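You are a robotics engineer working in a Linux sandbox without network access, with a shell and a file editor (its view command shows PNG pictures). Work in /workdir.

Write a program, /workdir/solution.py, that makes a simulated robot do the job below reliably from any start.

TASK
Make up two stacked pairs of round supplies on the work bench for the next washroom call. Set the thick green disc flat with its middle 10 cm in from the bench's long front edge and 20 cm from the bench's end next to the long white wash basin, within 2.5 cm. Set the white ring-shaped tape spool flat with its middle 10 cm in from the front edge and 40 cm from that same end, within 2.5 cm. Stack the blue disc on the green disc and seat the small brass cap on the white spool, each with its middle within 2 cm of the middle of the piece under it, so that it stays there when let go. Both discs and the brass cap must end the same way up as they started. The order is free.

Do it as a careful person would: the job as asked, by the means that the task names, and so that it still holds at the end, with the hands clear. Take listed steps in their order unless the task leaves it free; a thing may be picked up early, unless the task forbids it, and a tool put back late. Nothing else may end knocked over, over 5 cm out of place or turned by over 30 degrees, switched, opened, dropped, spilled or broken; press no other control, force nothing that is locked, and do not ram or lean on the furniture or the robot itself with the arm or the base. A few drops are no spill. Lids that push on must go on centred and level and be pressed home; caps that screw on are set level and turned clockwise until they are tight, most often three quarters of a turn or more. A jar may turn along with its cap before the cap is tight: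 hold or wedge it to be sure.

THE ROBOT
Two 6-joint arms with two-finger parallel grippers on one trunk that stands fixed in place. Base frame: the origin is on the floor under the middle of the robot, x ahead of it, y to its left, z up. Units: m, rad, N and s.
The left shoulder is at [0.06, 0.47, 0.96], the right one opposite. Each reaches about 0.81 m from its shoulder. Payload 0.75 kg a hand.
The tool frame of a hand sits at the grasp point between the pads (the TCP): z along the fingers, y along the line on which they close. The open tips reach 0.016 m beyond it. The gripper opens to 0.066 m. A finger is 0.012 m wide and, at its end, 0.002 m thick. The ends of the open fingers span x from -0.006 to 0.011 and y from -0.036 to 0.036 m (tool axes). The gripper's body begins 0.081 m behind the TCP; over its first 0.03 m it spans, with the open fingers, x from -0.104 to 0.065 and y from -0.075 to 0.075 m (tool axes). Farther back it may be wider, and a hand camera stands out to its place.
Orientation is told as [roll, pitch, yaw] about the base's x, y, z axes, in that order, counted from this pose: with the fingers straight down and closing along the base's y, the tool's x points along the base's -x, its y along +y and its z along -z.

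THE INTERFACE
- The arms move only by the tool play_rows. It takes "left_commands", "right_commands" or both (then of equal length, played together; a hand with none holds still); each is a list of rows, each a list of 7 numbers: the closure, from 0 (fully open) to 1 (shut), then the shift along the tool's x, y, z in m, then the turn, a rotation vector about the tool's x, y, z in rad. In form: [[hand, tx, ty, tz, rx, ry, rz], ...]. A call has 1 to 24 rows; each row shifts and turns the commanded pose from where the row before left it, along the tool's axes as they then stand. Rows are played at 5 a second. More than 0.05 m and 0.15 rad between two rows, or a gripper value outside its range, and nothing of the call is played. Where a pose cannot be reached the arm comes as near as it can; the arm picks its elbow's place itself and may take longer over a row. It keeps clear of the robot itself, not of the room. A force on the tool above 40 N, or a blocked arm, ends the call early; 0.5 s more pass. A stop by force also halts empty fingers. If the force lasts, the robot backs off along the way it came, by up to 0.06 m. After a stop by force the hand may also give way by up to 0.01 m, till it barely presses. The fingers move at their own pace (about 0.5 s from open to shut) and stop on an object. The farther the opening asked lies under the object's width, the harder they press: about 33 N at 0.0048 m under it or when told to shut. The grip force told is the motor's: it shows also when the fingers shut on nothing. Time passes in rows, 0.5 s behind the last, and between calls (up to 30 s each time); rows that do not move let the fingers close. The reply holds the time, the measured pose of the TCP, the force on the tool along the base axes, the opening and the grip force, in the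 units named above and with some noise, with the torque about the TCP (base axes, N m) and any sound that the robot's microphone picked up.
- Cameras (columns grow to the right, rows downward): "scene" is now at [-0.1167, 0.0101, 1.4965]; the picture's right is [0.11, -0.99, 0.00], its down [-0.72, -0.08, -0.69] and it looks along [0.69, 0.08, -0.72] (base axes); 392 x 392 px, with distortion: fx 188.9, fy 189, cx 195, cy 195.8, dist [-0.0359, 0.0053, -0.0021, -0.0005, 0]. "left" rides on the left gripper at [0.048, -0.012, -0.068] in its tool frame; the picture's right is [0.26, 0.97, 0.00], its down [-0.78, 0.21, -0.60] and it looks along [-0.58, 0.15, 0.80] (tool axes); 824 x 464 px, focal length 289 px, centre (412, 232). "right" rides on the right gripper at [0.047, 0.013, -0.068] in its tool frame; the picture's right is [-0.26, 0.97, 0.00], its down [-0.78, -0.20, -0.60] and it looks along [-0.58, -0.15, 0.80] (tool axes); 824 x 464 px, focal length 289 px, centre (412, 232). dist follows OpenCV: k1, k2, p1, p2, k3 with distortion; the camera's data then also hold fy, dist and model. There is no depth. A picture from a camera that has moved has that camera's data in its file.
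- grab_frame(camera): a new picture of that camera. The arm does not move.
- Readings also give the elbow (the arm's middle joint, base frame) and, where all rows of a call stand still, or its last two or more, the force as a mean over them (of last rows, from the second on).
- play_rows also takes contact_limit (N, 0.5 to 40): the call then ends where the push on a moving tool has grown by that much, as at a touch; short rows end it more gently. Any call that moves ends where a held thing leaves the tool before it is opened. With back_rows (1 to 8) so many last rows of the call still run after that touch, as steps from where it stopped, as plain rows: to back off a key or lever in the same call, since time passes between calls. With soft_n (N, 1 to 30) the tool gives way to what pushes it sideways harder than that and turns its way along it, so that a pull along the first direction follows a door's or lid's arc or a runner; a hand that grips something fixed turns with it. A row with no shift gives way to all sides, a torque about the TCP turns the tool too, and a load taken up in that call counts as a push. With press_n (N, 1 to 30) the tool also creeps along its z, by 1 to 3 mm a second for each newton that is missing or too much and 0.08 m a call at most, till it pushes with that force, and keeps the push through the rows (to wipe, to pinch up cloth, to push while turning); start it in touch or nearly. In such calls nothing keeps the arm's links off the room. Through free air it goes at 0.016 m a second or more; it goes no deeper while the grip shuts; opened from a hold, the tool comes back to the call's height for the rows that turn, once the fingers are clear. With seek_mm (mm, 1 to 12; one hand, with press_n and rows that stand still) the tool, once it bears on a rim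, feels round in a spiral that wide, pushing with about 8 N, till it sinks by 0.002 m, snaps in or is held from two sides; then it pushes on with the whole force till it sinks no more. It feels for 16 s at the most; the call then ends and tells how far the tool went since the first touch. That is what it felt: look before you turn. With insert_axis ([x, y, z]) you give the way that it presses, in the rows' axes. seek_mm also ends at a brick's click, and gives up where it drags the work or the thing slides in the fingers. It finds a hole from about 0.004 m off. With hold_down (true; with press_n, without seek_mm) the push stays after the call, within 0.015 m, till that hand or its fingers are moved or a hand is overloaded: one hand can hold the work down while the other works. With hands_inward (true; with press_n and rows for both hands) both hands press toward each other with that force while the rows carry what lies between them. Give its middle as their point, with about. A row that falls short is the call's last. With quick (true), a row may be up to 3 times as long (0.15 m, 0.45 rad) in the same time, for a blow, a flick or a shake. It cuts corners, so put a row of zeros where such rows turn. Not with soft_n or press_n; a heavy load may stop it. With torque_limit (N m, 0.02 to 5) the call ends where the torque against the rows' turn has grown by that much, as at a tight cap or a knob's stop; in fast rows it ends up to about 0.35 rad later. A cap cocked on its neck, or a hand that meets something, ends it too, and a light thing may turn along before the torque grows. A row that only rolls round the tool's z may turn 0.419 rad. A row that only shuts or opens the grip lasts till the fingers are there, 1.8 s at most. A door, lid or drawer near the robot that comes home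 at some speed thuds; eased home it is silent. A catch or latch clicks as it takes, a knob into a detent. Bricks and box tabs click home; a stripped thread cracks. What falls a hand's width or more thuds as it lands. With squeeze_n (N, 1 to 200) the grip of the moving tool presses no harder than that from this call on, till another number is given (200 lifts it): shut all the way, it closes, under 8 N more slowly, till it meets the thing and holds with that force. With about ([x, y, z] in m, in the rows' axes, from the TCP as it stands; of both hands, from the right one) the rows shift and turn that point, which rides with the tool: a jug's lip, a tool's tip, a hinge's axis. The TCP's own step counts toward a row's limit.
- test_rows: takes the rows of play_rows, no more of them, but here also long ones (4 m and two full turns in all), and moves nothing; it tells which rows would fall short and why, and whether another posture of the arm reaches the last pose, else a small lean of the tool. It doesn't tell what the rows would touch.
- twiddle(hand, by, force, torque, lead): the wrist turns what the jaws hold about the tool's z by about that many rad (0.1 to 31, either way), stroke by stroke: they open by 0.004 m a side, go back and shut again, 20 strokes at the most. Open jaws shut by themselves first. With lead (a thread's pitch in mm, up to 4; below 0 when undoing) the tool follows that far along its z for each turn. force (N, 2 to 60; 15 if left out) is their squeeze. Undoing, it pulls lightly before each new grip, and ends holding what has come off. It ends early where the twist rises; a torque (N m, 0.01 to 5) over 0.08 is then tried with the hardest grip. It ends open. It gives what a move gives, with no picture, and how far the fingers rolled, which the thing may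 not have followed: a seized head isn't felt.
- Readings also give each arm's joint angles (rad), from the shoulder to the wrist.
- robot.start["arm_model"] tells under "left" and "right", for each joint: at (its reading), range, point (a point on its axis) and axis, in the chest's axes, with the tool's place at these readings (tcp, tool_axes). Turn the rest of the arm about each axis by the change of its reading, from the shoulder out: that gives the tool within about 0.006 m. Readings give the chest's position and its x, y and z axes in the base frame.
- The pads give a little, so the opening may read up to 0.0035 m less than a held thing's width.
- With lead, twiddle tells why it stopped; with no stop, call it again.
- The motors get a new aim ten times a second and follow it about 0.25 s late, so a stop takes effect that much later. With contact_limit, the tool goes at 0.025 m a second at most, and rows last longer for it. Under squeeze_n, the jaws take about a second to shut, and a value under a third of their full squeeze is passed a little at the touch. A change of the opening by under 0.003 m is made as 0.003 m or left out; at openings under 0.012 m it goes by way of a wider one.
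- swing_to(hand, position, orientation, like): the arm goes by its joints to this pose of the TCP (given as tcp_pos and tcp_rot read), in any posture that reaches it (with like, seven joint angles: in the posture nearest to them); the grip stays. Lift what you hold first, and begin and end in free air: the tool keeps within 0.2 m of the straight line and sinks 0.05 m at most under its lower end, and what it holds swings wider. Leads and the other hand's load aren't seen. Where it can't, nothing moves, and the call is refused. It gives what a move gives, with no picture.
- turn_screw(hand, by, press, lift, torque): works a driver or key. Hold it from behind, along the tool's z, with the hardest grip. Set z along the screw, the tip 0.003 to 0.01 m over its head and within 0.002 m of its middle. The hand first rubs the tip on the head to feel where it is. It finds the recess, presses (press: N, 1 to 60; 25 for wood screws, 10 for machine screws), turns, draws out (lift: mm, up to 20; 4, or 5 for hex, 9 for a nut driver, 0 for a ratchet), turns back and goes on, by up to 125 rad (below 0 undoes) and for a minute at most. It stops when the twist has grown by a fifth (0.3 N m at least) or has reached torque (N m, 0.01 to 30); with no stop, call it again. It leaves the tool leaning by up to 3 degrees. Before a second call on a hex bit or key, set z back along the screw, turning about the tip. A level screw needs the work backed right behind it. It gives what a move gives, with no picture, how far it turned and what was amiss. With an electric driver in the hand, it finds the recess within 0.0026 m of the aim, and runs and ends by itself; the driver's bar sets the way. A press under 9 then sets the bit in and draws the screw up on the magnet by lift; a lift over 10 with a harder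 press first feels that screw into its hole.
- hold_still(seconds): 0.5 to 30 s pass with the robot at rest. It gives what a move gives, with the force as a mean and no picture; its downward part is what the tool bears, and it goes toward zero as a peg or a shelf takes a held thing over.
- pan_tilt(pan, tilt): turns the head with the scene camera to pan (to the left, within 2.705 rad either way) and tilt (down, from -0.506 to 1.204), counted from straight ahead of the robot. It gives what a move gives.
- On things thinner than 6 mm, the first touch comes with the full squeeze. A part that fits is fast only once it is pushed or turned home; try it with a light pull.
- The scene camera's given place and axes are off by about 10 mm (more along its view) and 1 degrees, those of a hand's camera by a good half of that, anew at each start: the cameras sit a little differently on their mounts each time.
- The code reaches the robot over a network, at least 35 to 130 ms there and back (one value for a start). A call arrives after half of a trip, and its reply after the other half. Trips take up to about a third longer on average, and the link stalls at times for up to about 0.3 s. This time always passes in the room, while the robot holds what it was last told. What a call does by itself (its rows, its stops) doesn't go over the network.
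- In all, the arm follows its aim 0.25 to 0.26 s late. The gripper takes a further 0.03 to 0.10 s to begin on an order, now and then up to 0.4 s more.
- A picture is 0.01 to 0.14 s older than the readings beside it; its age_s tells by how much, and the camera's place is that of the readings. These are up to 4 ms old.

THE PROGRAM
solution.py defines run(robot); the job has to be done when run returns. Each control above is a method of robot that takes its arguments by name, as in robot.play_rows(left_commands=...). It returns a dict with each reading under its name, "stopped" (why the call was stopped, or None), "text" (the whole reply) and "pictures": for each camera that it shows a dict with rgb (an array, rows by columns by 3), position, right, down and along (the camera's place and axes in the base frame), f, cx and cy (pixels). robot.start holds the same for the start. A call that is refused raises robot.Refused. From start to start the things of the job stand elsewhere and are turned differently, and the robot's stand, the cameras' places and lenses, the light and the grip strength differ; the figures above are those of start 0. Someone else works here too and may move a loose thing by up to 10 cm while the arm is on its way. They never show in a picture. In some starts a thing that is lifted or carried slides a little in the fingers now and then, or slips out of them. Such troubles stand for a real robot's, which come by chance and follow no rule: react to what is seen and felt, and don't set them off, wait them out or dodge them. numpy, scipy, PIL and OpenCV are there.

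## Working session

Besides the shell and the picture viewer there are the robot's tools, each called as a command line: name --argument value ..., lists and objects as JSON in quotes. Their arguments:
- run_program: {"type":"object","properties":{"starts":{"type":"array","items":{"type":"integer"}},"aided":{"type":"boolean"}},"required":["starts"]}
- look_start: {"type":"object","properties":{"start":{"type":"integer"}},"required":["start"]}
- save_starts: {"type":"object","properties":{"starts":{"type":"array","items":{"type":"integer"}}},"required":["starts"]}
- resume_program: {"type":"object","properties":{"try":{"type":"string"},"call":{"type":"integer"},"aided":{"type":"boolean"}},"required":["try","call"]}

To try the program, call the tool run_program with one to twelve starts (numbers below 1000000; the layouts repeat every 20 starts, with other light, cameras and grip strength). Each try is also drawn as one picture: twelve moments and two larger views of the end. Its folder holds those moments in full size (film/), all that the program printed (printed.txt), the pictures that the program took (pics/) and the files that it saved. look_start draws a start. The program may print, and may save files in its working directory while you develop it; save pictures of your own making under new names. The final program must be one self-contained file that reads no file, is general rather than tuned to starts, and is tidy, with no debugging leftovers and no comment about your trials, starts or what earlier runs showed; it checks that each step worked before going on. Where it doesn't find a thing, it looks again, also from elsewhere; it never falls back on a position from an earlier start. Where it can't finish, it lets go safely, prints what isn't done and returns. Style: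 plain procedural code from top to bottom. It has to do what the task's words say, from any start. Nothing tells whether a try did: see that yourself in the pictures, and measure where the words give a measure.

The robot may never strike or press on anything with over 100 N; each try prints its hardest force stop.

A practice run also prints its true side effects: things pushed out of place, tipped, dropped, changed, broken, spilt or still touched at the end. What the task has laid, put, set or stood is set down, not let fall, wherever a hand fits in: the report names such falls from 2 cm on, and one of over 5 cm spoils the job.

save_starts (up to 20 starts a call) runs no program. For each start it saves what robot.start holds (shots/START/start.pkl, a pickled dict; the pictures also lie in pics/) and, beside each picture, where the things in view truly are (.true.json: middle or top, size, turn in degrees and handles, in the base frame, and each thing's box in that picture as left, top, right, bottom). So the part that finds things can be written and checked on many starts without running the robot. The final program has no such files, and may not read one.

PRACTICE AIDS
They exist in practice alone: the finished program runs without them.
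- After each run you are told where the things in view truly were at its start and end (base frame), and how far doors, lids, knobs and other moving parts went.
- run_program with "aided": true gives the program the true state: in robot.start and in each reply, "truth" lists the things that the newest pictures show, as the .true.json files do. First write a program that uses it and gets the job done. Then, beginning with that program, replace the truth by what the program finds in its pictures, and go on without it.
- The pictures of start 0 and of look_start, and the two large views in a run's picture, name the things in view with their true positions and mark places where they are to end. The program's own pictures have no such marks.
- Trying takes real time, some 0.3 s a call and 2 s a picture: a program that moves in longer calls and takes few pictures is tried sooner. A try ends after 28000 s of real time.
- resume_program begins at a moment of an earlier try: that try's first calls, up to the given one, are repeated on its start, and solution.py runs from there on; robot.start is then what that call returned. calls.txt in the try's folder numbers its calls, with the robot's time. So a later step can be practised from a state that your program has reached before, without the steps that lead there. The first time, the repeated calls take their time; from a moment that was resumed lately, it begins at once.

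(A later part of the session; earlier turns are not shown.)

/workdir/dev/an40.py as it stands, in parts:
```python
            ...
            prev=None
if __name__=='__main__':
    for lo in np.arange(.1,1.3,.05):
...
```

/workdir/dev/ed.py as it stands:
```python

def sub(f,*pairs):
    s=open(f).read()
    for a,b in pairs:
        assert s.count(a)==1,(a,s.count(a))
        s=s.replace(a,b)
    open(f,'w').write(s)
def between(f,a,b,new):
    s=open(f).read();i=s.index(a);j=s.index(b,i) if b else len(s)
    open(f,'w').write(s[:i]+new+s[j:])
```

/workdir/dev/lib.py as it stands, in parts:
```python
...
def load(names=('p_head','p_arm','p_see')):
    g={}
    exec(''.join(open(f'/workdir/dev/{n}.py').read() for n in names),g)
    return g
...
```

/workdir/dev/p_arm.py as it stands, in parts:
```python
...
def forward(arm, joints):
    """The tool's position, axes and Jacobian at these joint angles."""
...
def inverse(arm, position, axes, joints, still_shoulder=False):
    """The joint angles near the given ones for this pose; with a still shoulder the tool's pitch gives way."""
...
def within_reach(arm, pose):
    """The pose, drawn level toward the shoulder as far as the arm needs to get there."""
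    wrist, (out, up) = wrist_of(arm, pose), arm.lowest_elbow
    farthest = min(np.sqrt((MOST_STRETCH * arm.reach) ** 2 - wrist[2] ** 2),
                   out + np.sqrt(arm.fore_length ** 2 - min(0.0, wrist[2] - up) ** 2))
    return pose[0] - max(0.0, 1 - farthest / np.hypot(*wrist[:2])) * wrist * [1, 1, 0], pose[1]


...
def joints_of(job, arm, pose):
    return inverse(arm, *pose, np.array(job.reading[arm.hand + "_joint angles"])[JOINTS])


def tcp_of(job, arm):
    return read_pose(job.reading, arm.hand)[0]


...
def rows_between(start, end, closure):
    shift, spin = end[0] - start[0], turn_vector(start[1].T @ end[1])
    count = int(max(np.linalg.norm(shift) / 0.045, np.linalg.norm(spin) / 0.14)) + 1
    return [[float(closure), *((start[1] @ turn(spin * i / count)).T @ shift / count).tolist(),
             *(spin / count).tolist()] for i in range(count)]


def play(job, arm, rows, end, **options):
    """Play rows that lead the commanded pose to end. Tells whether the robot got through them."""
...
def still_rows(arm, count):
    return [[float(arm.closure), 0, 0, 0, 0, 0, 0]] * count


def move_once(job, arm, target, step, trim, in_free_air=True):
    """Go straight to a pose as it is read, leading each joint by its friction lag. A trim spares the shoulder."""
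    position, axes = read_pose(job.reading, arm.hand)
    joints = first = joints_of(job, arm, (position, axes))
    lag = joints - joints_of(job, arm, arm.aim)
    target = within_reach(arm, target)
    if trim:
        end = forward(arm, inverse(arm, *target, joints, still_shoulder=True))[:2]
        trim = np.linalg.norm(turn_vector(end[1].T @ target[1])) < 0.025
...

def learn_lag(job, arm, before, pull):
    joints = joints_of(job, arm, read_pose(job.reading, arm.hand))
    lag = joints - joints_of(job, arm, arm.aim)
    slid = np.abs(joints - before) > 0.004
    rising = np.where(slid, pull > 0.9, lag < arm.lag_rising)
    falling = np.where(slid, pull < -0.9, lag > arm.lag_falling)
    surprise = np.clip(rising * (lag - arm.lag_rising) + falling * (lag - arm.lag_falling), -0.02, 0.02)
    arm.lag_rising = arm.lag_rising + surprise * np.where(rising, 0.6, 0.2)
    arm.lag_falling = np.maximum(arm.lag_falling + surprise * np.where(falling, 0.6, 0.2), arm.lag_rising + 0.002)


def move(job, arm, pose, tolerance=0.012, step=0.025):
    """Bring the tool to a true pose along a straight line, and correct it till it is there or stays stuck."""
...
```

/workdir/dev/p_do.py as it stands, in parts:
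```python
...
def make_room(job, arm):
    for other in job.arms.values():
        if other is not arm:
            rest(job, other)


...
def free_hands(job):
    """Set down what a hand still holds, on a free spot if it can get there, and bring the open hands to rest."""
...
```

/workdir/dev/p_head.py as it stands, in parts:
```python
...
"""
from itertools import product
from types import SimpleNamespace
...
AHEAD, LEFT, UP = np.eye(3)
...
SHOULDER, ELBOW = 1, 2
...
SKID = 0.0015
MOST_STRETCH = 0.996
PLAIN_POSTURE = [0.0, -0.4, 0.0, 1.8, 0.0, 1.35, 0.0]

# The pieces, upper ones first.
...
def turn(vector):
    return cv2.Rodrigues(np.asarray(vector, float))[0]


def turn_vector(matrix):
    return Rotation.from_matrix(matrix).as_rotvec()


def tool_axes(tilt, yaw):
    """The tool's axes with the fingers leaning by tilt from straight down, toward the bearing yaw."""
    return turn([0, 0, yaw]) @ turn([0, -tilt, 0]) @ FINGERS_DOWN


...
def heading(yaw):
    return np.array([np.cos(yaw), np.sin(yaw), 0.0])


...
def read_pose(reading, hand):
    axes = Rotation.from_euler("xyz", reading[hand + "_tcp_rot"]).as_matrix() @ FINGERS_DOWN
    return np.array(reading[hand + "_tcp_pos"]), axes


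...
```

```bash
cd /workdir; cat > dev/hook_resume.py <<'EOF'

# ---- test hook: resumed try
_describe=describe_arm
def describe_arm(start,hand):
    import pickle
    arm=_describe(pickle.load(open('/workdir/shots/204/start.pkl','rb')),hand)
    arm.aim=read_pose(start,hand)
    return arm
EOF
cat dev/build_with.sh; cat dev/hook_far.py; dev/build_with.sh dev/hook_resume.py
```

```text
#!/bin/bash
cd /workdir
cat dev/p_head.py dev/p_arm.py dev/p_see.py dev/p_do.py "$@" dev/dbg.py > solution.py
python3 -c "import solution" && wc -l solution.py; rm -rf __pycache__

# ---- test hook: shove the blue disc far out first
_next_plan=next_plan;_st={}
def shove(job,name,dist,g):
    place=job.places[name];arm=nearest_arm(job,place);make_room(job,arm);yaw=bearing_of(arm,place)
    P=lambda p,t:grasp_pose(name,p,t,yaw)
    t0=np.radians(45 if flat_distance(place,arm.shoulder)<.72 else 52)
    move(job,arm,hover(P(place-0.033*heading(yaw),t0)))
    place=sighting(look(job,arm),name);yaw=bearing_of(arm,place)
    set_opening(job,arm,0.026)
    move(job,arm,raised(P(place-0.033*heading(yaw),t0),0.003),tolerance=0.003,step=0.01)
    end=place+(dist-flat_distance(place,arm.shoulder))*heading(yaw)
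    move(job,arm,raised(P(end-0.024*heading(yaw),np.radians(58)),0.003),tolerance=0.003,step=0.01)
    move(job,arm,raised(P(end-0.04*heading(yaw),np.radians(55)),0.06))
    set_opening(job,arm,FULL_OPENING);job.last_seen[name]=end;del job.places[name]
    p=sighting(look(job,arm),name)
    print('SHOVED to',p*1e3,'%.3f'%flat_distance(p,arm.shoulder))
def next_plan(job):
    if not _st:
        g=np.random.default_rng(SEED+int(1e4*abs(job.robot.start['left_tcp_pos'][0])))
        _st['first']=['green','spool'] if g.uniform()<.5 else []
        shove(job,'blue',g.uniform(.783,.797),g)
    for n in list(_st['first']):
        if n in job.places and not finished(job,n):
            p=plan_home(job,n)
            if p: return p
        _st['first'].remove(n)
    return _next_plan(job)
1450 solution.py
```

resume_program --try "038_start204" --call 42 --aided true

```text
start 204: the program ran to its end; ended at 339 s after 156 calls; force stops 6, the hardest at 40 N; side effects: none; picture: runs/041_start204/film.png
truly, at the start (base frame, m): rim block middle [0.53, -0.173, 0.871], turned -141.0 degrees; thread tape spool middle [0.563, 0.418, 0.867], turned 44.0 degrees; cistern tablet middle [0.617, 0.024, 0.869], turned -22.0 degrees; brass stop end middle [0.583, 0.311, 0.869], turned 19.0 degrees; strength tester pen middle [0.782, 0.222, 0.869], turned -90.0 degrees
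truly, at the end (base frame, m): rim block middle [0.599, -0.06, 0.871], turned -135.0 degrees; thread tape spool middle [0.601, 0.147, 0.867], turned 21.0 degrees; cistern tablet middle [0.598, -0.06, 0.891], turned 15.0 degrees; brass stop end middle [0.601, 0.148, 0.884], turned 3.0 degrees
truly, parts that move: kitchen scale tare button slides from 0 (shut) to 2 (open) mm: -0 at the start, -0 to -0 on the way, -0 at the end; floor cleaner trigger turns from 0 (shut) to 20 (open) degrees: -0 at the start, -0 to -0 on the way, -0 at the end; glass cleaner trigger turns from 0 (shut) to 20 (open) degrees: -0 at the start, -0 to -0 on the way, -0 at the end; scrubber on-off key slides from 0 (shut) to 4 (open) mm: -0 at the start, -0 to -0 on the way, -0 at the end; scrubber brush turns from 0 (shut) to 360 (open) degrees: 0 at the start, 0 to 0 on the way, 0 at the end
Both stacks are in place.
```

```bash
cd /workdir; sed -n 14,75p runs/041_start204/trace.txt | cut -c1-270
```

```text
        LOOK 2 l tw [-3.1  1.6  0.5] eye 0.97  |cap [592 312 859][ 9  1 -1] 0.93 d9 |blue [672   3 864][5 0 4] 0.99 d9 |spool [573 421 859][10  3 -1] 0.79 d11 |green [ 536 -173  862][6 0 2] 0.98 d8
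        bench [506.  494.4 506.4] [-254.6] {'green': array([597.6, -55.4, 862.6]), 'spool': array([602.6, 144.5, 862.6])}
  113.1 move l [ 360.  380. 1120.]  err [-3.   2.5 -0.1] elb 1.81 j4 -0.1 j5 1.36 F [10.6, -4.7, 6.2] op 0.0659  
  115.4 move r [ 440. -320. 1040.]  err [0.5 0.5 0.7] elb 1.74 j4 0.0 j5 1.11 F [-12.9, -6.1, -5.6] op 0.0659  
        LOOK 3 r tw [-3.2  2.2 -0.7] eye 0.98  |green [ 531 -170  865][1 3 5] 0.93 d7
        bench [506.  494.4 506.4 500.1] [-254.6 -257.4] {'green': array([599. , -56.7, 863.4]), 'spool': array([603.1, 143.2, 863.4])}
PLAN ('blue', 'right', array([671.9,   2.6, 863.7]), array([545.7,  24.4, 863.4]), None, 'tilt 55 yaw 38 76 cost 13.7')
  121.7 move r [632.9 -27.5 947.1]  err [-0.   0.6 -4.5] elb 0.97 j4 0.1 j5 0.32 F [-20.5, -14.1, 0.3] op 0.0659  
        opening 0.065 0.0659 0.1 [0.  0.4 0.2] 
        LOOK 4 r tw [-2.9  1.9  0.1] eye 0.98  |cap [589 345 864][ 6 34  4] 0.75 d17 |blue [668   0 871][ 1 -3 11] 0.99 d3
  125.8 move r [650.  -14.4 911.6]  err [ 0.2  0.9 -3.1] elb 0.80 j4 0.0 j5 0.34 F [-14.4, -12.2, 1.9] op 0.0659  
  126.8 move r [650.  -14.4 911.6] trim err [-0.9  0.2 -0.1] elb 0.78 j4 0.0 j5 0.39 F [-24.4, -19.3, 0.9] op 0.0659  
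        LOOK 5 r tw [-3.   1.9  0.1] eye 0.98  |blue [668   1 871][ 1 -2 11] 0.97 d3
      dq [ 121.5 -149.1    5.5] lag [11.3 13.2 -0.7] rise [10.8 -5.4 -0.6] fall [35.6 13.4  4.2]
  129.1 move r [661.4  -4.3 889. ]  err [ 0.2 -0.2 -0.8] elb 0.63 j4 0.0 j5 0.39 F [-27.6, -21.9, 1.3] op 0.0659  
        LOOK 6 r tw [-3.   1.9 -0.1] eye 0.98  |blue [668   1 871][ 1 -2 11] 0.79 d2
        opening 0 0.0427 16.8 [ 0.3  0.6 -0.9] 
      dq [-37.1  58.5   2.7] lag [53.8  3.6 -4.8] rise [14.4 -0.  -3.1] fall [46.5 15.2  3.4]
  133.0 move r [658.2  -6.8 905. ]  err [ -2.3  -0.5 -17.2] elb 0.68 j4 0.0 j5 0.39 F [21.7, 17.1, -5.5] op 0.0427  
      dq [-9.3 -8.4  7.5] lag [55.4 15.7  0.1] rise [16.2  0.1 -3.1] fall [51.8 15.5  3.4]
  134.4 move r [658.2  -6.8 905. ]  err [-0.7 -0.7 -7.6] elb 0.67 j4 0.0 j5 0.40 F [22.1, 16.1, -4.5] op 0.0427  
      dq [ -4.5 -11.6  23. ] lag [50.9 30.2 -7.7] rise [16.2  3.  -5.9] fall [51.8 24.3  2.5]
  135.5 move r [658.2  -6.8 905. ] trim err [-1.  -1.  -2.7] elb 0.66 j4 0.0 j5 0.42 F [-4.1, -2.2, -7.9] op 0.0427  
  138.8 move r [543.5  16.2 906.5]  err [ 0.8 -0.1 -1.5] elb 1.07 j4 1.1 j5 0.64 F [18.6, 14.4, -7.5] op 0.0424  
        LOOK 7 r tw [-2.7  1.6  2.4] eye 0.98  |blue [548  26 887][ 7 -2  9] 0.89 d1 held_at [ 6.8 -0.2 18. ]
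  140.5 move r [542.8  13.9 892.5]  err [-0.3 -0.2 -0.9] elb 1.14 j4 1.2 j5 0.57 F [21.4, 14.6, -7.2] op 0.0424  
        LOOK 8 r tw [-2.5  1.6  2.6] eye 0.98  |blue [547  23 874][ 8 -3  9] 0.88 d1 held_at [ 7.  -0.2 17.8]
  142.2 move r [541.1  14.1 883.9] TOUCH [-1.2  1.2 -2.5] err [0.2 0.8 5.2] elb 1.15 j4 1.2 j5 0.56 F [0.3, -1.7, 3.9] op 0.0424  
        relax [-0.1  0.1  0.1] [-2.0, -2.5, -0.1] 
        opening 0.065 0.0645 0.1 [-0.1  0.2  0.6] 
  146.4 move r [539.    7.2 915.4]  err [-0.7  0.3  2.3] elb 1.18 j4 1.1 j5 0.59 F [18.3, 14.4, -6.5] op 0.0645  
  148.3 move r [530.8 -24.9 954.8]  err [ 0.  -0.4  2. ] elb 1.30 j4 1.1 j5 0.62 F [18.6, 12.3, -4.9] op 0.0645  
        opening 0.066 0.0645 0.1 [-0.1 -0.2  0.1] 
        LOOK 9 r tw [-2.5  1.7  2.5] eye 0.98  |cap [591 316 867][8 5 7] 0.91 d18 |blue [545  24 869][ 6 -5  9] 0.94 d4
PLAN ('green', 'right', array([ 531.1, -170.4,  865.2]), array([599. , -56.7, 863.4]), None, 'tilt 30 yaw 32 37 cost 1.5')
  153.1 move r [ 505.7 -186.5  952.6]  err [-1.   0.1  4.2] elb 1.67 j4 -0.0 j5 0.61 F [13.3, 10.0, -1.9] op 0.0645  
        opening 0.066 0.0645 0.0 [-0.4 -0.7 -0.1] 
        LOOK 10 r tw [-3.1  2.   0.2] eye 0.98  |blue [539  30 868][0 1 8] 0.95 d7 |green [ 530 -172  869][0 1 9] 0.98 d3
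  157.2 move r [ 517.8 -179.8  918.8]  err [2.  0.6 8.9] elb 1.66 j4 0.1 j5 0.53 F [-14.1, -7.3, 0.9] op 0.0645  
  158.3 move r [ 517.8 -179.8  918.8] trim err [ 0.8 -0.2  2.3] elb 1.66 j4 0.1 j5 0.53 F [3.9, 0.8, 6.6] op 0.0645  
        LOOK 11 r tw [-3.1  2.1  0.3] eye 0.98  |blue [539  23 870][ 0 -6 10] 0.76 d10 |green [ 531 -173  868][1 0 8] 0.98 d3
  160.8 move r [ 526.5 -175.7  890.6]  err [1.1 0.8 2.6] elb 1.65 j4 0.1 j5 0.46 F [-14.2, -10.1, -0.6] op 0.0645  
        LOOK 12 r tw [-3.   2.1  0.5] eye 0.98  |green [ 531 -173  867][1 0 7] 0.96 d2
        opening 0 0.0486 16.9 [0.7 1.2 0.3] 
  164.8 move r [ 525.9 -175.2  912.5]  err [ 0.2 -1.  -2.3] elb 1.63 j4 0.0 j5 0.53 F [-0.8, -1.4, -9.4] op 0.0486  
  168.9 move r [595.9 -59.1 912.3]  err [-0.3 -0.6 -2.4] elb 0.81 j4 0.0 j5 0.89 F [-24.4, -19.6, -2.4] op 0.0486  
        LOOK 13 r tw [-3.5  1.6 -1.1] eye 0.98  |green [599 -59 884][1 2 9] 0.90 d1 |blue [540  33 867][1 4 7] 0.79 d4 held_at [ 9.5  0.3 24.3]
  170.8 move r [596.1 -59.3 899.1] trim err [-0.9 -0.7 -4.8] elb 0.85 j4 0.1 j5 0.84 F [10.0, 8.5, 5.3] op 0.0486  
  171.9 move r [596.1 -59.3 899.1] trim err [ 0.8 -0.3  3. ] elb 0.83 j4 0.1 j5 0.85 F [-8.5, -6.3, 0.9] op 0.0486  
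  172.9 move r [596.1 -59.3 899.1] trim err [-0.1 -1.6 -3.4] elb 0.84 j4 0.0 j5 0.84 F [9.9, 5.0, 4.3] op 0.0486  
  174.0 move r [596.1 -59.3 899.1] trim err [0.2 0.6 4. ] elb 0.83 j4 0.1 j5 0.86 F [-24.3, -18.0, -2.7] op 0.0486  
  175.0 move r [596.1 -59.3 899.1] trim err [-0.3 -0.3 -3.7] elb 0.85 j4 0.1 j5 0.84 F [-10.2, -7.5, -0.4] op 0.0486  
        relax [-0.2  0.   0.9] [-18.4, -13.3, -1.9] 
        LOOK 14 r tw [-3.4  1.6 -1.3] eye 0.98  |green [598 -58 870][0 3 8] 0.90 d1 |blue [541  32 867][2 3 7] 0.82 d3 held_at [ 9.7  0.3 24.1]
  177.7 move r [595.  -58.8 889.9] TOUCH [ 1.4  0.8 -2.4] err [2. 0. 4.] elb 0.85 j4 0.1 j5 0.82 F [12.3, 8.9, 11.9] op 0.0486  
        relax [-0.4 -0.3  0.3] [-20.6, -15.3, -2.3] 
        opening 0.066 0.0656 0.0 [-0.1 -0.5  1. ] 
  181.8 move r [592.4 -62.6 923.8]  err [ 1.2 -0.5 -6. ] elb 0.84 j4 0.0 j5 0.89 F [-1.5, -0.9, -8.5] op 0.0656  
  183.7 move r [576.2 -74.7 960.2]  err [1.  0.2 0.1] elb 0.93 j4 0.0 j5 0.91 F [24.9, 17.9, 0.9] op 0.0656  
        opening 0.066 0.0656 0.2 [-0.2 -0.2  0.1] 
        LOOK 15 r tw [-3.5  1.6 -0.7] eye 0.98  |blue [539  31 868][0 2 8] 0.90 d4 |spool [559 424 867][-4  6  7] 0.57 d21 |green [599 -58 869][0 2 9] 0.99 d3
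PLAN ('spool', 'left', array([569.3, 417.9, 862.2]), array([603.1, 143.2, 863.4]), None, 'tilt 25 yaw -6 -31 cost 0.2')
```

```bash
cd /workdir; grep -n -B6 -A4 "STOP" runs/041_start204/trace.txt | cut -c1-330; python3 - <<'EOF'
import sys;sys.path.insert(0,'dev')
import glob
src=open('dev/an40.py').read().replace("03*","041*").split("if __name__")[0]
exec(src)
for h in 'lr':
    r=[-x['Fr']*np.sin(x['elb']) for x in R if x['h']==h and .8<x['elb']<1.6 and not x['touch']];print(h,np.percentile(r,[10,90]))
EOF
```

```text
l [-8.46 21.39]
r [-22.43  22.19]
```

```bash
cd /workdir; cat > solution.py <<'EOF'
def run(robot):
    s=robot.start
    for k in s:
        if k.startswith('right') or k in('stopped','clock'): print(k,s[k])
    print(s.get('text','')[:900])
EOF
```

```text
(no output)
```

resume_program --try "038_start204" --call 31

```text
start 204: the program ran to its end; ended at 67 s after 0 calls; force stops 0; side effects: none; picture: runs/042_start204/film.png
truly, at the start (base frame, m): rim block middle [0.53, -0.173, 0.871], turned -141.0 degrees; thread tape spool middle [0.563, 0.418, 0.867], turned 44.0 degrees; cistern tablet middle [0.617, 0.024, 0.869], turned -22.0 degrees; brass stop end middle [0.583, 0.311, 0.869], turned 19.0 degrees; strength tester pen middle [0.782, 0.222, 0.869], turned -90.0 degrees
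truly, at the end (base frame, m): rim block middle [0.53, -0.173, 0.871], turned -141.0 degrees; thread tape spool middle [0.563, 0.418, 0.867], turned 44.0 degrees; cistern tablet middle [0.667, 0.003, 0.869], turned -15.0 degrees; brass stop end middle [0.583, 0.311, 0.869], turned 19.0 degrees; hygiene swab middle [0.76, -0.143, 0.865], turned 180.0 degrees; floor cleaner refill bottle middle [0.837, 0.02, 0.952], turned 0.0 degrees; floor cleaner trigger middle [0.803, 0.02, 1.041], turned to -0.0 degrees (shut 0.0, open 20.0); floor cleaner sprayer head middle [0.834, 0.02, 0.982], turned 0.0 degrees; strength tester pen middle [0.782, 0.222, 0.869], turned -90.0 degrees; kitchen scale middle [0.902, -0.15, 0.869], turned -90.0 degrees; mixing paddle middle [0.852, 0.205, 0.864], turned -90.0 degrees; glass cleaner trigger middle [0.963, 0.08, 1.041], turned to -0.0 degrees (shut 0.0, open 20.0); glass cleaner refill bottle middle [0.997, 0.08, 0.952], turned 0.0 degrees; glass cleaner sprayer head middle [0.994, 0.08, 0.982], turned 0.0 degrees; mixing beaker middle [0.827, 0.36, 0.918], turned -90.0 degrees
truly, parts that move: floor cleaner trigger turns from 0 (shut) to 20 (open) degrees: -0 at the start, -0 to -0 on the way, -0 at the end; glass cleaner trigger turns from 0 (shut) to 20 (open) degrees: -0 at the start, -0 to -0 on the way, -0 at the end
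stopped None
clock 66.4
right_tcp_pos [0.6511, -0.0117, 0.9124]
right_tcp_rot [0.04, -0.922, 0.625]
right_wrist_force [-19.5, -16.4, 0.7]
right_wrist_torque [0.17, -0.18, 0.01]
right_opening 0.0659
right_grasp_force 0.1
right_joint angles [0.656, 1.051, 0.0, 0.602, 0.028, 0.567, -0.005]
right_elbow [0.29, -0.293, 1.0579]
right joints allow a turn about the tool's z of [2.967, -2.967]
clock: 66.4
left_tcp_pos: [0.3581, 0.381, 1.1352]
left_tcp_rot: [0.063, -0.386, -0.305]
left_wrist_force: [5.6, -1.2, -1.5]
left_wrist_torque: [-0.11, -0.12, -0.07]
left_opening: 0.0659
left_grasp_force: 0.1
left_joint angles: [0.337, -0.386, 0.0, 1.758, -0.075, 1.388, 0.042]
left_elbow: [0.005, 0.4889, 1.2602]
right_tcp_pos: [0.6511, -0.0117, 0.9124]
right_tcp_rot: [0.04, -0.922, 0.625]
right_wrist_force: [-19.5, -16.4, 0.7]
right_wrist_torque: [0.17, -0.18, 0.01]
right_opening: 0.0659
right_grasp_force: 0.1
right_joint angles: [0.656, 1.051, 0.0, 0.602, 0.028, 0.567, -0.005]
right_elbow: [0.29, -0.293, 1.0579]
right joints allow a turn about the tool's z of: [2.967, -2.967]
chest position: [-0.0001, -0.0001, 0.9601]
chest axes: [[1.0, 0.0, 0.0], [0.0, 1.0, 0.0], [0.0, 0.0, 1.0]]
head pan, tilt: [-0.01, 0.52]
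```

resume_program --try "038_start204" --call 33

```text
start 204: the program ran to its end; ended at 69 s after 0 calls; force stops 1, the hardest at 40 N; side effects: none; picture: runs/043_start204/film.png
truly, at the start (base frame, m): rim block middle [0.53, -0.173, 0.871], turned -141.0 degrees; thread tape spool middle [0.563, 0.418, 0.867], turned 44.0 degrees; cistern tablet middle [0.617, 0.024, 0.869], turned -22.0 degrees; brass stop end middle [0.583, 0.311, 0.869], turned 19.0 degrees; strength tester pen middle [0.782, 0.222, 0.869], turned -90.0 degrees
truly, at the end (base frame, m): rim block middle [0.53, -0.173, 0.871], turned -141.0 degrees; thread tape spool middle [0.563, 0.418, 0.867], turned 44.0 degrees; cistern tablet middle [0.667, 0.003, 0.869], turned -15.0 degrees; brass stop end middle [0.583, 0.311, 0.869], turned 19.0 degrees; floor cleaner refill bottle middle [0.837, 0.02, 0.952], turned 0.0 degrees; hygiene swab middle [0.76, -0.143, 0.865], turned 180.0 degrees; floor cleaner trigger middle [0.803, 0.02, 1.041], turned to -0.0 degrees (shut 0.0, open 20.0); strength tester pen middle [0.782, 0.222, 0.869], turned -90.0 degrees; floor cleaner sprayer head middle [0.834, 0.02, 0.982], turned 0.0 degrees; kitchen scale middle [0.902, -0.15, 0.869], turned -90.0 degrees; mixing paddle middle [0.852, 0.205, 0.864], turned -90.0 degrees; glass cleaner trigger middle [0.963, 0.08, 1.041], turned to -0.0 degrees (shut 0.0, open 20.0); glass cleaner refill bottle middle [0.997, 0.08, 0.952], turned 0.0 degrees; glass cleaner sprayer head middle [0.994, 0.08, 0.982], turned 0.0 degrees; mixing beaker middle [0.827, 0.36, 0.918], turned -90.0 degrees
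truly, parts that move: floor cleaner trigger turns from 0 (shut) to 20 (open) degrees: -0 at the start, -0 to -0 on the way, -0 at the end; glass cleaner trigger turns from 0 (shut) to 20 (open) degrees: -0 at the start, -0 to -0 on the way, -0 at the end
stopped stopped in row 8 (right hand): the force on the tool passed its limit at 40 N (the readings are from after the stop); the commanded pose is now the measured one
clock 69.0
right_tcp_pos [0.6605, -0.0027, 0.9123]
right_tcp_rot [0.042, -0.955, 0.63]
right_wrist_force [13.9, 9.8, 2.9]
right_wrist_torque [-0.13, 0.24, 0.0]
right_opening 0.0659
right_grasp_force 0.1
right_joint angles [0.656, 1.147, 0.0, 0.429, 0.037, 0.613, -0.016]
right_elbow [0.296, -0.288, 1.0289]
right joints allow a turn about the tool's z of [2.967, -2.967]
clock: 69.0
left_tcp_pos: [0.358, 0.3809, 1.1356]
left_tcp_rot: [0.061, -0.387, -0.305]
left_wrist_force: [3.2, -2.1, 3.6]
left_wrist_torque: [0.21, 0.36, 0.04]
left_opening: 0.0659
left_grasp_force: 0.1
left_joint angles: [0.337, -0.387, 0.0, 1.758, -0.075, 1.388, 0.042]
left_elbow: [0.005, 0.4889, 1.2602]
right_tcp_pos: [0.6605, -0.0027, 0.9123]
right_tcp_rot: [0.042, -0.955, 0.63]
right_wrist_force: [13.9, 9.8, 2.9]
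right_wrist_torque: [-0.13, 0.24, 0.0]
right_opening: 0.0659
right_grasp_force: 0.1
right_joint angles: [0.656, 1.147, 0.0, 0.429, 0.037, 0.613, -0.016]
right_elbow: [0.296, -0.288, 1.0289]
right joints allow a turn about the tool's z of: [2.967, -2.967]
chest position: [-0.0001, -0.0001, 0.9601]
chest axes: [[1.0, 0.0, 0.0], [0.0, 1.0, 0.0], [0.0, 0.0, 1.0]]
head pan, tilt: [-0.01, 0.52]
stops so far: 1, the hardest at 40 N
stopped in row 8 (right hand): the force on the
```

resume_program --try "038_start204" --call 34

```text
start 204: the program ran to its end; ended at 71 s after 0 calls; force stops 2, the hardest at 40 N; side effects: none; picture: runs/044_start204/film.png
truly, at the start (base frame, m): rim block middle [0.53, -0.173, 0.871], turned -141.0 degrees; thread tape spool middle [0.563, 0.418, 0.867], turned 44.0 degrees; cistern tablet middle [0.617, 0.024, 0.869], turned -22.0 degrees; brass stop end middle [0.583, 0.311, 0.869], turned 19.0 degrees; strength tester pen middle [0.782, 0.222, 0.869], turned -90.0 degrees
truly, at the end (base frame, m): rim block middle [0.53, -0.173, 0.871], turned -141.0 degrees; thread tape spool middle [0.563, 0.418, 0.867], turned 44.0 degrees; cistern tablet middle [0.667, 0.003, 0.869], turned -15.0 degrees; brass stop end middle [0.583, 0.311, 0.869], turned 19.0 degrees; floor cleaner refill bottle middle [0.837, 0.02, 0.952], turned 0.0 degrees; hygiene swab middle [0.76, -0.143, 0.865], turned 180.0 degrees; floor cleaner trigger middle [0.803, 0.02, 1.041], turned to -0.0 degrees (shut 0.0, open 20.0); floor cleaner sprayer head middle [0.834, 0.02, 0.982], turned 0.0 degrees; strength tester pen middle [0.782, 0.222, 0.869], turned -90.0 degrees; kitchen scale middle [0.902, -0.15, 0.869],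 turned -90.0 degrees; mixing paddle middle [0.852, 0.205, 0.864], turned -90.0 degrees; glass cleaner trigger middle [0.963, 0.08, 1.041], turned to -0.0 degrees (shut 0.0, open 20.0); glass cleaner refill bottle middle [0.997, 0.08, 0.952], turned 0.0 degrees; glass cleaner sprayer head middle [0.994, 0.08, 0.982], turned 0.0 degrees; mixing beaker middle [0.827, 0.36, 0.918], turned -90.0 degrees
truly, parts that move: floor cleaner trigger turns from 0 (shut) to 20 (open) degrees: -0 at the start, -0 to -0 on the way, -0 at the end; glass cleaner trigger turns from 0 (shut) to 20 (open) degrees: -0 at the start, -0 to -0 on the way, -0 at the end
stopped stopped in row 5 (right hand): the force on the tool passed its limit at 40 N (the readings are from after the stop); the commanded pose is now the measured one
clock 70.6
right_tcp_pos [0.6631, -0.001, 0.9213]
right_tcp_rot [0.042, -0.987, 0.63]
right_wrist_force [18.9, 14.0, -0.1]
right_wrist_torque [0.15, -0.27, -0.02]
right_opening 0.0659
right_grasp_force 0.1
right_joint angles [0.656, 1.141, 0.0, 0.426, 0.037, 0.59, -0.017]
right_elbow [0.296, -0.289, 1.0309]
right joints allow a turn about the tool's z of [2.967, -2.967]
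clock: 70.6
left_tcp_pos: [0.358, 0.3809, 1.1355]
left_tcp_rot: [0.061, -0.387, -0.305]
left_wrist_force: [3.0, -1.9, 3.2]
left_wrist_torque: [0.2, 0.33, 0.03]
left_opening: 0.0659
left_grasp_force: 0.1
left_joint angles: [0.337, -0.387, 0.0, 1.758, -0.075, 1.388, 0.042]
left_elbow: [0.005, 0.4889, 1.2602]
right_tcp_pos: [0.6631, -0.001, 0.9213]
right_tcp_rot: [0.042, -0.987, 0.63]
right_wrist_force: [18.9, 14.0, -0.1]
right_wrist_torque: [0.15, -0.27, -0.02]
right_opening: 0.0659
right_grasp_force: 0.1
right_joint angles: [0.656, 1.141, 0.0, 0.426, 0.037, 0.59, -0.017]
right_elbow: [0.296, -0.289, 1.0309]
right joints allow a turn about the tool's z of: [2.967, -2.967]
chest position: [-0.0001, -0.0001, 0.9601]
chest axes: [[1.0, 0.0, 0.0], [0.0, 1.0, 0.0], [0.0, 0.0, 1.0]]
head pan, tilt: [-0.01, 0.52]
stops so far: 2, the hardest at 40 N
stopped in row 5 (right hand): the force on the
```

resume_program --try "038_start204" --call 36

```text
start 204: the program ran to its end; ended at 74 s after 0 calls; force stops 4, the hardest at 40 N; side effects: none; picture: runs/045_start204/film.png
truly, at the start (base frame, m): rim block middle [0.53, -0.173, 0.871], turned -141.0 degrees; thread tape spool middle [0.563, 0.418, 0.867], turned 44.0 degrees; cistern tablet middle [0.617, 0.024, 0.869], turned -22.0 degrees; brass stop end middle [0.583, 0.311, 0.869], turned 19.0 degrees; strength tester pen middle [0.782, 0.222, 0.869], turned -90.0 degrees
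truly, at the end (base frame, m): rim block middle [0.53, -0.173, 0.871], turned -141.0 degrees; thread tape spool middle [0.563, 0.418, 0.867], turned 44.0 degrees; cistern tablet middle [0.667, 0.003, 0.869], turned -15.0 degrees; brass stop end middle [0.583, 0.311, 0.869], turned 19.0 degrees; floor cleaner refill bottle middle [0.837, 0.02, 0.952], turned 0.0 degrees; floor cleaner trigger middle [0.803, 0.02, 1.041], turned to -0.0 degrees (shut 0.0, open 20.0); hygiene swab middle [0.76, -0.143, 0.865], turned 180.0 degrees; floor cleaner sprayer head middle [0.834, 0.02, 0.982], turned 0.0 degrees; strength tester pen middle [0.782, 0.222, 0.869], turned -90.0 degrees; kitchen scale middle [0.902, -0.15, 0.869], turned -90.0 degrees; mixing paddle middle [0.852, 0.205, 0.864], turned -90.0 degrees; glass cleaner trigger middle [0.963, 0.08, 1.041], turned to -0.0 degrees (shut 0.0, open 20.0); glass cleaner refill bottle middle [0.997, 0.08, 0.952], turned 0.0 degrees; glass cleaner sprayer head middle [0.994, 0.08, 0.982], turned 0.0 degrees; mixing beaker middle [0.827, 0.36, 0.918], turned -90.0 degrees
truly, parts that move: floor cleaner trigger turns from 0 (shut) to 20 (open) degrees: -0 at the start, -0 to -0 on the way, -0 at the end; glass cleaner trigger turns from 0 (shut) to 20 (open) degrees: -0 at the start, -0 to -0 on the way, -0 at the end; sprayer relief button slides from 0 (shut) to 4 (open) mm: -0 at the start, -0 to -0 on the way, -0 at the end
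stopped stopped in row 8 (right hand): the force on the tool passed its limit at 40 N (the readings are from after the stop); the commanded pose is now the measured one
clock 74.4
right_tcp_pos [0.6633, -0.0007, 0.9312]
right_tcp_rot [0.04, -0.994, 0.632]
right_wrist_force [8.5, 6.1, 0.4]
right_wrist_torque [0.05, -0.24, -0.01]
right_opening 0.0659
right_grasp_force 0.1
right_joint angles [0.656, 1.134, 0.0, 0.41, 0.037, 0.604, -0.019]
right_elbow [0.296, -0.289, 1.0329]
right joints allow a turn about the tool's z of [2.967, -2.967]
clock: 74.4
left_tcp_pos: [0.3581, 0.3809, 1.1354]
left_tcp_rot: [0.061, -0.387, -0.305]
left_wrist_force: [2.7, -1.6, 2.3]
left_wrist_torque: [0.16, 0.26, 0.03]
left_opening: 0.0659
left_grasp_force: 0.1
left_joint angles: [0.337, -0.387, 0.0, 1.758, -0.073, 1.388, 0.042]
left_elbow: [0.005, 0.4889, 1.2602]
right_tcp_pos: [0.6633, -0.0007, 0.9312]
right_tcp_rot: [0.04, -0.994, 0.632]
right_wrist_force: [8.5, 6.1, 0.4]
right_wrist_torque: [0.05, -0.24, -0.01]
right_opening: 0.0659
right_grasp_force: 0.1
right_joint angles: [0.656, 1.134, 0.0, 0.41, 0.037, 0.604, -0.019]
right_elbow: [0.296, -0.289, 1.0329]
right joints allow a turn about the tool's z of: [2.967, -2.967]
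chest position: [-0.0001, -0.0001, 0.9601]
chest axes: [[1.0, 0.0, 0.0], [0.0, 1.0, 0.0], [0.0, 0.0, 1.0]]
head pan, tilt: [-0.01, 0.52]
stops so far: 4, the hardest at 40 N
stopped in row 8 (right hand): the force on the
```

```bash
cd /workdir; python3 - <<'EOF'
import sys; sys.path.insert(0,'dev')
from ed import *
sub('dev/p_head.py',
('from itertools import product','from itertools import pairwise, product'),
('MOST_STRETCH = 0.996\n','MOST_STRETCH = 0.996\nSLIGHT_BEND = 0.8\n'))
between('dev/p_arm.py','def move_once(','def learn_lag(','''def stretched(arm, joints):
    return joints[ELBOW] < arm.straight + SLIGHT_BEND


def joint_steps(arm, joints, ahead):
    """The steps from one posture to the next.

    In a stretched arm the friction of shoulder and elbow at once reads as a blow that stops the robot, so there
    they move by turns. The shoulder rises first and sinks last, which keeps the tool over its line.
    """
    steps = []
    for start, end in pairwise(np.linspace(joints, ahead, int(abs(ahead - joints)[ELBOW] / 0.045) + 2)):
        if (stretched(arm, start) or stretched(arm, end)) and min(abs(end - start)[[SHOULDER, ELBOW]]) > 0.001:
            between = (start if end[SHOULDER] < start[SHOULDER] else end).copy()
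            between[SHOULDER] = min(start[SHOULDER], end[SHOULDER])
            steps.append(between)
        steps.append(end)
    return steps if stretched(arm, joints) or stretched(arm, ahead) else [ahead]


def move_once(job, arm, target, step, trim, in_free_air=True):
    """Go straight to a pose as it is read, leading each joint by its friction lag. A trim spares the shoulder."""
    position, axes = read_pose(job.reading, arm.hand)
    joints = first = joints_of(job, arm, (position, axes))
    lag = joints - joints_of(job, arm, arm.aim)
    target = within_reach(arm, target)
    if trim:
        end = forward(arm, inverse(arm, *target, joints, still_shoulder=True))[:2]
        trim = np.linalg.norm(turn_vector(end[1].T @ target[1])) < 0.025
        target = end if trim else target
    way, spin = target[0] - position, turn_vector(axes.T @ target[1])
    count = int(max(np.linalg.norm(way) / step, np.linalg.norm(spin) / (5 * step))) + 1
    path = []
    for share in np.arange(1, count + 1) / count:
        ahead = inverse(arm, *within_reach(arm, (position + share * way, axes @ turn(spin * share))), joints, trim)
        for start, end in pairwise(np.linspace(joints, ahead, int(abs(ahead - joints)[ELBOW] / (5 * step)) + 2)):
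            path += joint_steps(arm, start, end)
        joints = ahead
    rows, aim, joints = [], arm.aim, first
    for index, ahead in enumerate(path):
        by_turns = stretched(arm, joints) or stretched(arm, ahead)
        pull = np.clip((ahead - joints) / (0.001 if by_turns else 0.003), -1, 1)
        if by_turns:
            lag[[SHOULDER, ELBOW]] = (arm.lag_rising + arm.lag_falling)[[SHOULDER, ELBOW]] / 2
        lag = lag + np.abs(pull) * (np.where(pull > 0, arm.lag_rising, arm.lag_falling) - lag)
        for wanted in ([joints, ahead] if index == 0 and len(path) > 1 else [ahead]):
            command = wanted - lag
            command[SHOULDER] = min(command[SHOULDER], arm.shoulder_end)
            command[ELBOW] = max(command[ELBOW], arm.straight + 0.08)
            following = forward(arm, command)[:2]
            rows += rows_between(aim, following, arm.closure)
            aim = following
        rows += still_rows(arm, int(by_turns))
        joints = ahead
    through = play(job, arm, rows + still_rows(arm, 1), aim)
    if in_free_air and through:
        learn_lag(job, arm, first, pull)
    return through


''')
EOF
cat > dev/hook_sweep.py <<'EOF'

# ---- test hook: radial sweeps in free air
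def work(job):
    global SLIGHT_BEND
    free_hands(job)
    keep=SLIGHT_BEND
    for arm in job.arms.values():
        make_room(job,arm)
        yaw=-.67 if arm.hand=='left' else .67
        base=np.r_[arm.shoulder[:2],0]
        P=lambda r,z:(base+r*heading(yaw)+z*UP,tool_axes(.92,yaw))
        print(arm.hand,'straight',arm.straight)
        move(job,arm,P(.72,.98))
        for band in (0,keep):
            SLIGHT_BEND=band;n=0;errs=[];t0=job.reading['clock'];Fs=[]
            for r,z in ((.735,.95),(.748,.925),(.757,.905),(.753,.925),(.74,.93),(.70,.93),(.752,.915),(.745,.91),(.756,.905),(.735,.93),(.71,.96)):
                ok=move_once(job,arm,P(r,z),0.01,False);n+=not ok
                errs.append((tcp_of(job,arm)-within_reach(arm,P(r,z))[0])[2]*1e3);Fs.append(np.linalg.norm(job.reading[arm.hand+'_wrist_force']))
            print(arm.hand,'band',band,'stops',n,'time %.0f'%(job.reading['clock']-t0),'z err',np.array(errs),'F',np.array(Fs))
            SLIGHT_BEND=keep;move(job,arm,P(.72,.98))
EOF
dev/build_with.sh dev/hook_sweep.py
```

```text
1488 solution.py
```

run_program --starts '[204,208,143,138]' --aided true

```text
start 204: the program ran to its end; ended at 201 s after 68 calls; force stops 21, the hardest at 40 N; side effects: none; picture: runs/046_start204/film.png
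truly, at the start (base frame, m): rim block middle [0.53, -0.173, 0.871], turned -141.0 degrees; thread tape spool middle [0.563, 0.418, 0.867], turned 44.0 degrees; cistern tablet middle [0.617, 0.024, 0.869], turned -22.0 degrees; brass stop end middle [0.583, 0.311, 0.869], turned 19.0 degrees; strength tester pen middle [0.782, 0.222, 0.869], turned -90.0 degrees
truly, at the end (base frame, m): rim block middle [0.53, -0.173, 0.871], turned -141.0 degrees; thread tape spool middle [0.563, 0.418, 0.867], turned 44.0 degrees; cistern tablet middle [0.613, 0.023, 0.869], turned -24.0 degrees; brass stop end middle [0.583, 0.311, 0.869], turned 19.0 degrees; floor cleaner trigger middle [0.803, 0.02, 1.041], turned to -0.0 degrees (shut 0.0, open 20.0); hygiene swab middle [0.76, -0.143, 0.865], turned 180.0 degrees; floor cleaner refill bottle middle [0.837, 0.02, 0.952], turned 0.0 degrees; floor cleaner sprayer head middle [0.834, 0.02, 0.982], turned 0.0 degrees; strength tester pen middle [0.782, 0.222, 0.869], turned -90.0 degrees; kitchen scale middle [0.902, -0.15, 0.869], turned -90.0 degrees; mixing paddle middle [0.852, 0.205, 0.864], turned -90.0 degrees; glass cleaner trigger middle [0.963, 0.08, 1.041], turned to -0.0 degrees (shut 0.0, open 20.0); glass cleaner refill bottle middle [0.997, 0.08, 0.952], turned 0.0 degrees; glass cleaner sprayer head middle [0.994, 0.08, 0.982], turned 0.0 degrees; mixing beaker middle [0.827, 0.36, 0.918], turned -90.0 degrees
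truly, parts that move: floor cleaner trigger turns from 0 (shut) to 20 (open) degrees: -0 at the start, -0 to -0 on the way, -0 at the end; glass cleaner trigger turns from 0 (shut) to 20 (open) degrees: -0 at the start, -0 to -0 on the way, -0 at the end
left straight 0.1954916889045466
left band 0 stops 2 time 25 z err [  2.8  -0.3   0.8 -12.7 -11.6  16.   16.5   1.5  15.3   5.4   4.4] F [31.1 35.4 33.5 24.2 32.4 29.  35.  26.1 33.4 36.8 30.5]
left band 0.8 stops 4 time 46 z err [ 13.1   1.8   2.4  -0.9  13.1  12.3  -5.3  14.4   1.3 -13.2  -7. ] F [18.3 20.9  5.2 16.8 16.1  5.3 34.8  5.6  5.6  6.4 16.1]
right straight 0.19581255905106087
right band 0 stops 4 time 25 z err [ 3.8  1.5 14.  12.5 17.8  7.  18.4 -1.3 23.5  5.   3.2] F [33.1 36.3 18.7 17.7 33.5 29.6 36.2  2.3 34.9 37.9 32.4]
right band 0.8 stops 7 time 37 z err [  3.4  -1.3  11.2 -11.9   1.3  -0.5  -8.7   2.7   0.6 -11.3 -34.8] F [31.  35.  13.1 18.5 24.1 31.8 10.9 15.9 14.3 34.6 36.2]
Stopped: the right hand stays 0.022 m off its way.
Not in place: brass cap, blue disc, white spool, green disc.

start 208: the program ran to its end; ended at 237 s after 75 calls; force stops 8, the hardest at 40 N; side effects: none; picture: runs/046_start208/film.png
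truly, at the start (base frame, m): rim block middle [0.646, -0.194, 0.871], turned 2.0 degrees; thread tape spool middle [0.583, 0.262, 0.867], turned 116.0 degrees; cistern tablet middle [0.66, -0.005, 0.869], turned 18.0 degrees; brass stop end middle [0.568, 0.144, 0.869], turned 99.0 degrees
truly, at the end (base frame, m): rim block middle [0.646, -0.194, 0.871], turned 2.0 degrees; thread tape spool middle [0.583, 0.262, 0.867], turned 116.0 degrees; cistern tablet middle [0.66, -0.005, 0.869], turned 18.0 degrees; brass stop end middle [0.568, 0.144, 0.869], turned 99.0 degrees
truly, parts that move: floor cleaner trigger turns from 0 (shut) to 20 (open) degrees: -0 at the start, -0 to -0 on the way, -0 at the end; glass cleaner trigger turns from 0 (shut) to 20 (open) degrees: -0 at the start, -0 to -0 on the way, -0 at the end; kitchen scale tare button slides from 0 (shut) to 2 (open) mm: -0 at the start, -0 to -0 on the way, -0 at the end
left straight 0.1957946134414612
left band 0 stops 0 time 24 z err [ 5.4  1.1 -0.5 -7.3 -9.7 -1.7 -1.2 -3.3  0.3 -1.3  1.6] F [28.7 32.8 33.2  7.4 38.4 28.2 32.7 39.9 31.9 37.1 30.7]
left band 0.8 stops 1 time 78 z err [  3.2  -8.3  -3.8 -11.6  11.2  21.7  16.9   4.    8.1   5.7   4.1] F [ 6.9  6.8 29.1 35.  21.  28.2 32.8 25.5  9.8 10.  21.3]
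right straight 0.19562658665500776
right band 0 stops 4 time 19 z err [ -1.8  -1.6  -1.  -15.  -20.3  -2.6  20.2  29.5  16.1  11.1  15.9] F [21.1 36.4 32.8 39.8 30.  20.2 33.6 31.8 32.8 31.2 30.2]
right band 0.8 stops 3 time 48 z err [ 4.2  8.1 -8.2 -7.8  8.   7.3  3.5 -0.4 10.6  9.5 -0.1] F [35.3 10.7 11.4 31.3 13.9 25.  36.4 34.8 10.5 12.5 10.6]
Not in place: brass cap, blue disc, white spool, green disc.

start 143: the program ran to its end; ended at 214 s after 73 calls; force stops 19, the hardest at 40 N; side effects: none; picture: runs/046_start143/film.png
truly, at the start (base frame, m): rim block middle [0.645, -0.182, 0.871], turned 100.0 degrees; thread tape spool middle [0.553, 0.407, 0.867], turned 73.0 degrees; cistern tablet middle [0.6, 0.073, 0.869], turned 162.0 degrees; brass stop end middle [0.549, 0.272, 0.869], turned -47.0 degrees
truly, at the end (base frame, m): rim block middle [0.645, -0.182, 0.871], turned 100.0 degrees; thread tape spool middle [0.553, 0.407, 0.867], turned 73.0 degrees; cistern tablet middle [0.6, 0.073, 0.869], turned 162.0 degrees; brass stop end middle [0.549, 0.272, 0.869], turned -47.0 degrees
truly, parts that move: floor cleaner trigger turns from 0 (shut) to 20 (open) degrees: -0 at the start, -0 to -0 on the way, -0 at the end; glass cleaner trigger turns from 0 (shut) to 20 (open) degrees: -0 at the start, -0 to -0 on the way, -0 at the end
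left straight 0.19602706334370645
left band 0 stops 5 time 16 z err [ -2.1   0.3  -0.2 -13.3 -14.7   0.2  18.2  24.6  20.8  11.9  -7.4] F [33.5 38.  25.3 31.2 37.1 37.3 34.  25.2 35.1 33.3 35. ]
left band 0.8 stops 4 time 46 z err [-6.5 -3.3 -6.6 -0.5 11.9 26.   4.2 24.   7.1 12.9  7. ] F [11.4  5.  21.9 14.3 10.3 14.6 34.3  8.1 11.3 19.  16.7]
right straight 0.19599525670717788
right band 0 stops 3 time 19 z err [ -3.4  -1.8  -1.  -20.3 -27.5  -8.5  25.3  13.4  22.3  16.4   8.5] F [29.4 35.7 32.7 37.3 31.1 35.  32.3 21.4  8.8 37.9 31.2]
right band 0.8 stops 4 time 59 z err [  2.5   1.8   2.3   4.4   8.7 -10.3  -7.6   4.5   2.8  -9.1 -23.6] F [22.8 23.9  5.6  7.8 15.3 29.  10.8 15.2 22.  22.8  6.7]
Not in place: brass cap, blue disc, white spool, green disc.

start 138: the program ran to its end; ended at 222 s after 79 calls; force stops 23, the hardest at 40 N; side effects: none; picture: runs/046_start138/film.png
truly, at the start (base frame, m): rim block middle [0.645, -0.162, 0.871], turned 167.0 degrees; thread tape spool middle [0.569, 0.359, 0.867], turned 153.0 degrees; cistern tablet middle [0.613, 0.056, 0.869], turned -5.0 degrees; brass stop end middle [0.542, 0.271, 0.869], turned 133.0 degrees
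truly, at the end (base frame, m): rim block middle [0.645, -0.162, 0.871], turned 167.0 degrees; thread tape spool middle [0.569, 0.359, 0.867], turned 153.0 degrees; cistern tablet middle [0.613, 0.056, 0.869], turned -5.0 degrees; brass stop end middle [0.542, 0.271, 0.869], turned 133.0 degrees
truly, parts that move: floor cleaner trigger turns from 0 (shut) to 20 (open) degrees: -0 at the start, -0 to -0 on the way, -0 at the end; glass cleaner trigger turns from 0 (shut) to 20 (open) degrees: -0 at the start, -0 to -0 on the way, -0 at the end
left straight 0.19597972685645337
left band 0 stops 1 time 26 z err [  3.    0.6   0.1 -14.4  -7.1  -0.4   4.1  -4.2  24.7  16.8  12.2] F [29.8 34.4 31.  35.4 39.  28.5 35.   7.6 28.5 38.1 20.4]
left band 0.8 stops 1 time 70 z err [  8.4   0.3   2.2 -13.1   2.2   0.5 -12.3   4.8  -8.6  -3.8   1.8] F [ 7.6 12.   6.6  2.7  0.9 29.2 33.8 29.8 33.5 22.1  7.6]
right straight 0.19591600715009827
right band 0 stops 6 time 16 z err [ -1.5  -0.9  -6.5 -21.7 -10.7  -1.8  23.3  28.6  17.1   2.7 -22.3] F [ 6.3 37.2 27.6 30.2 36.  37.   6.9 33.6  5.3 37.5 35.9]
right band 0.8 stops 5 time 34 z err [ -1.2  -0.2  -1.2 -16.6   3.5   3.4   6.4  17.9  -0.6 -20.4 -29.7] F [14.4 27.1 34.6 38.2 34.4 38.1 13.4 22.8  8.4 22.1  6.2]
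Not in place: brass cap, blue disc, white spool, green disc.
```

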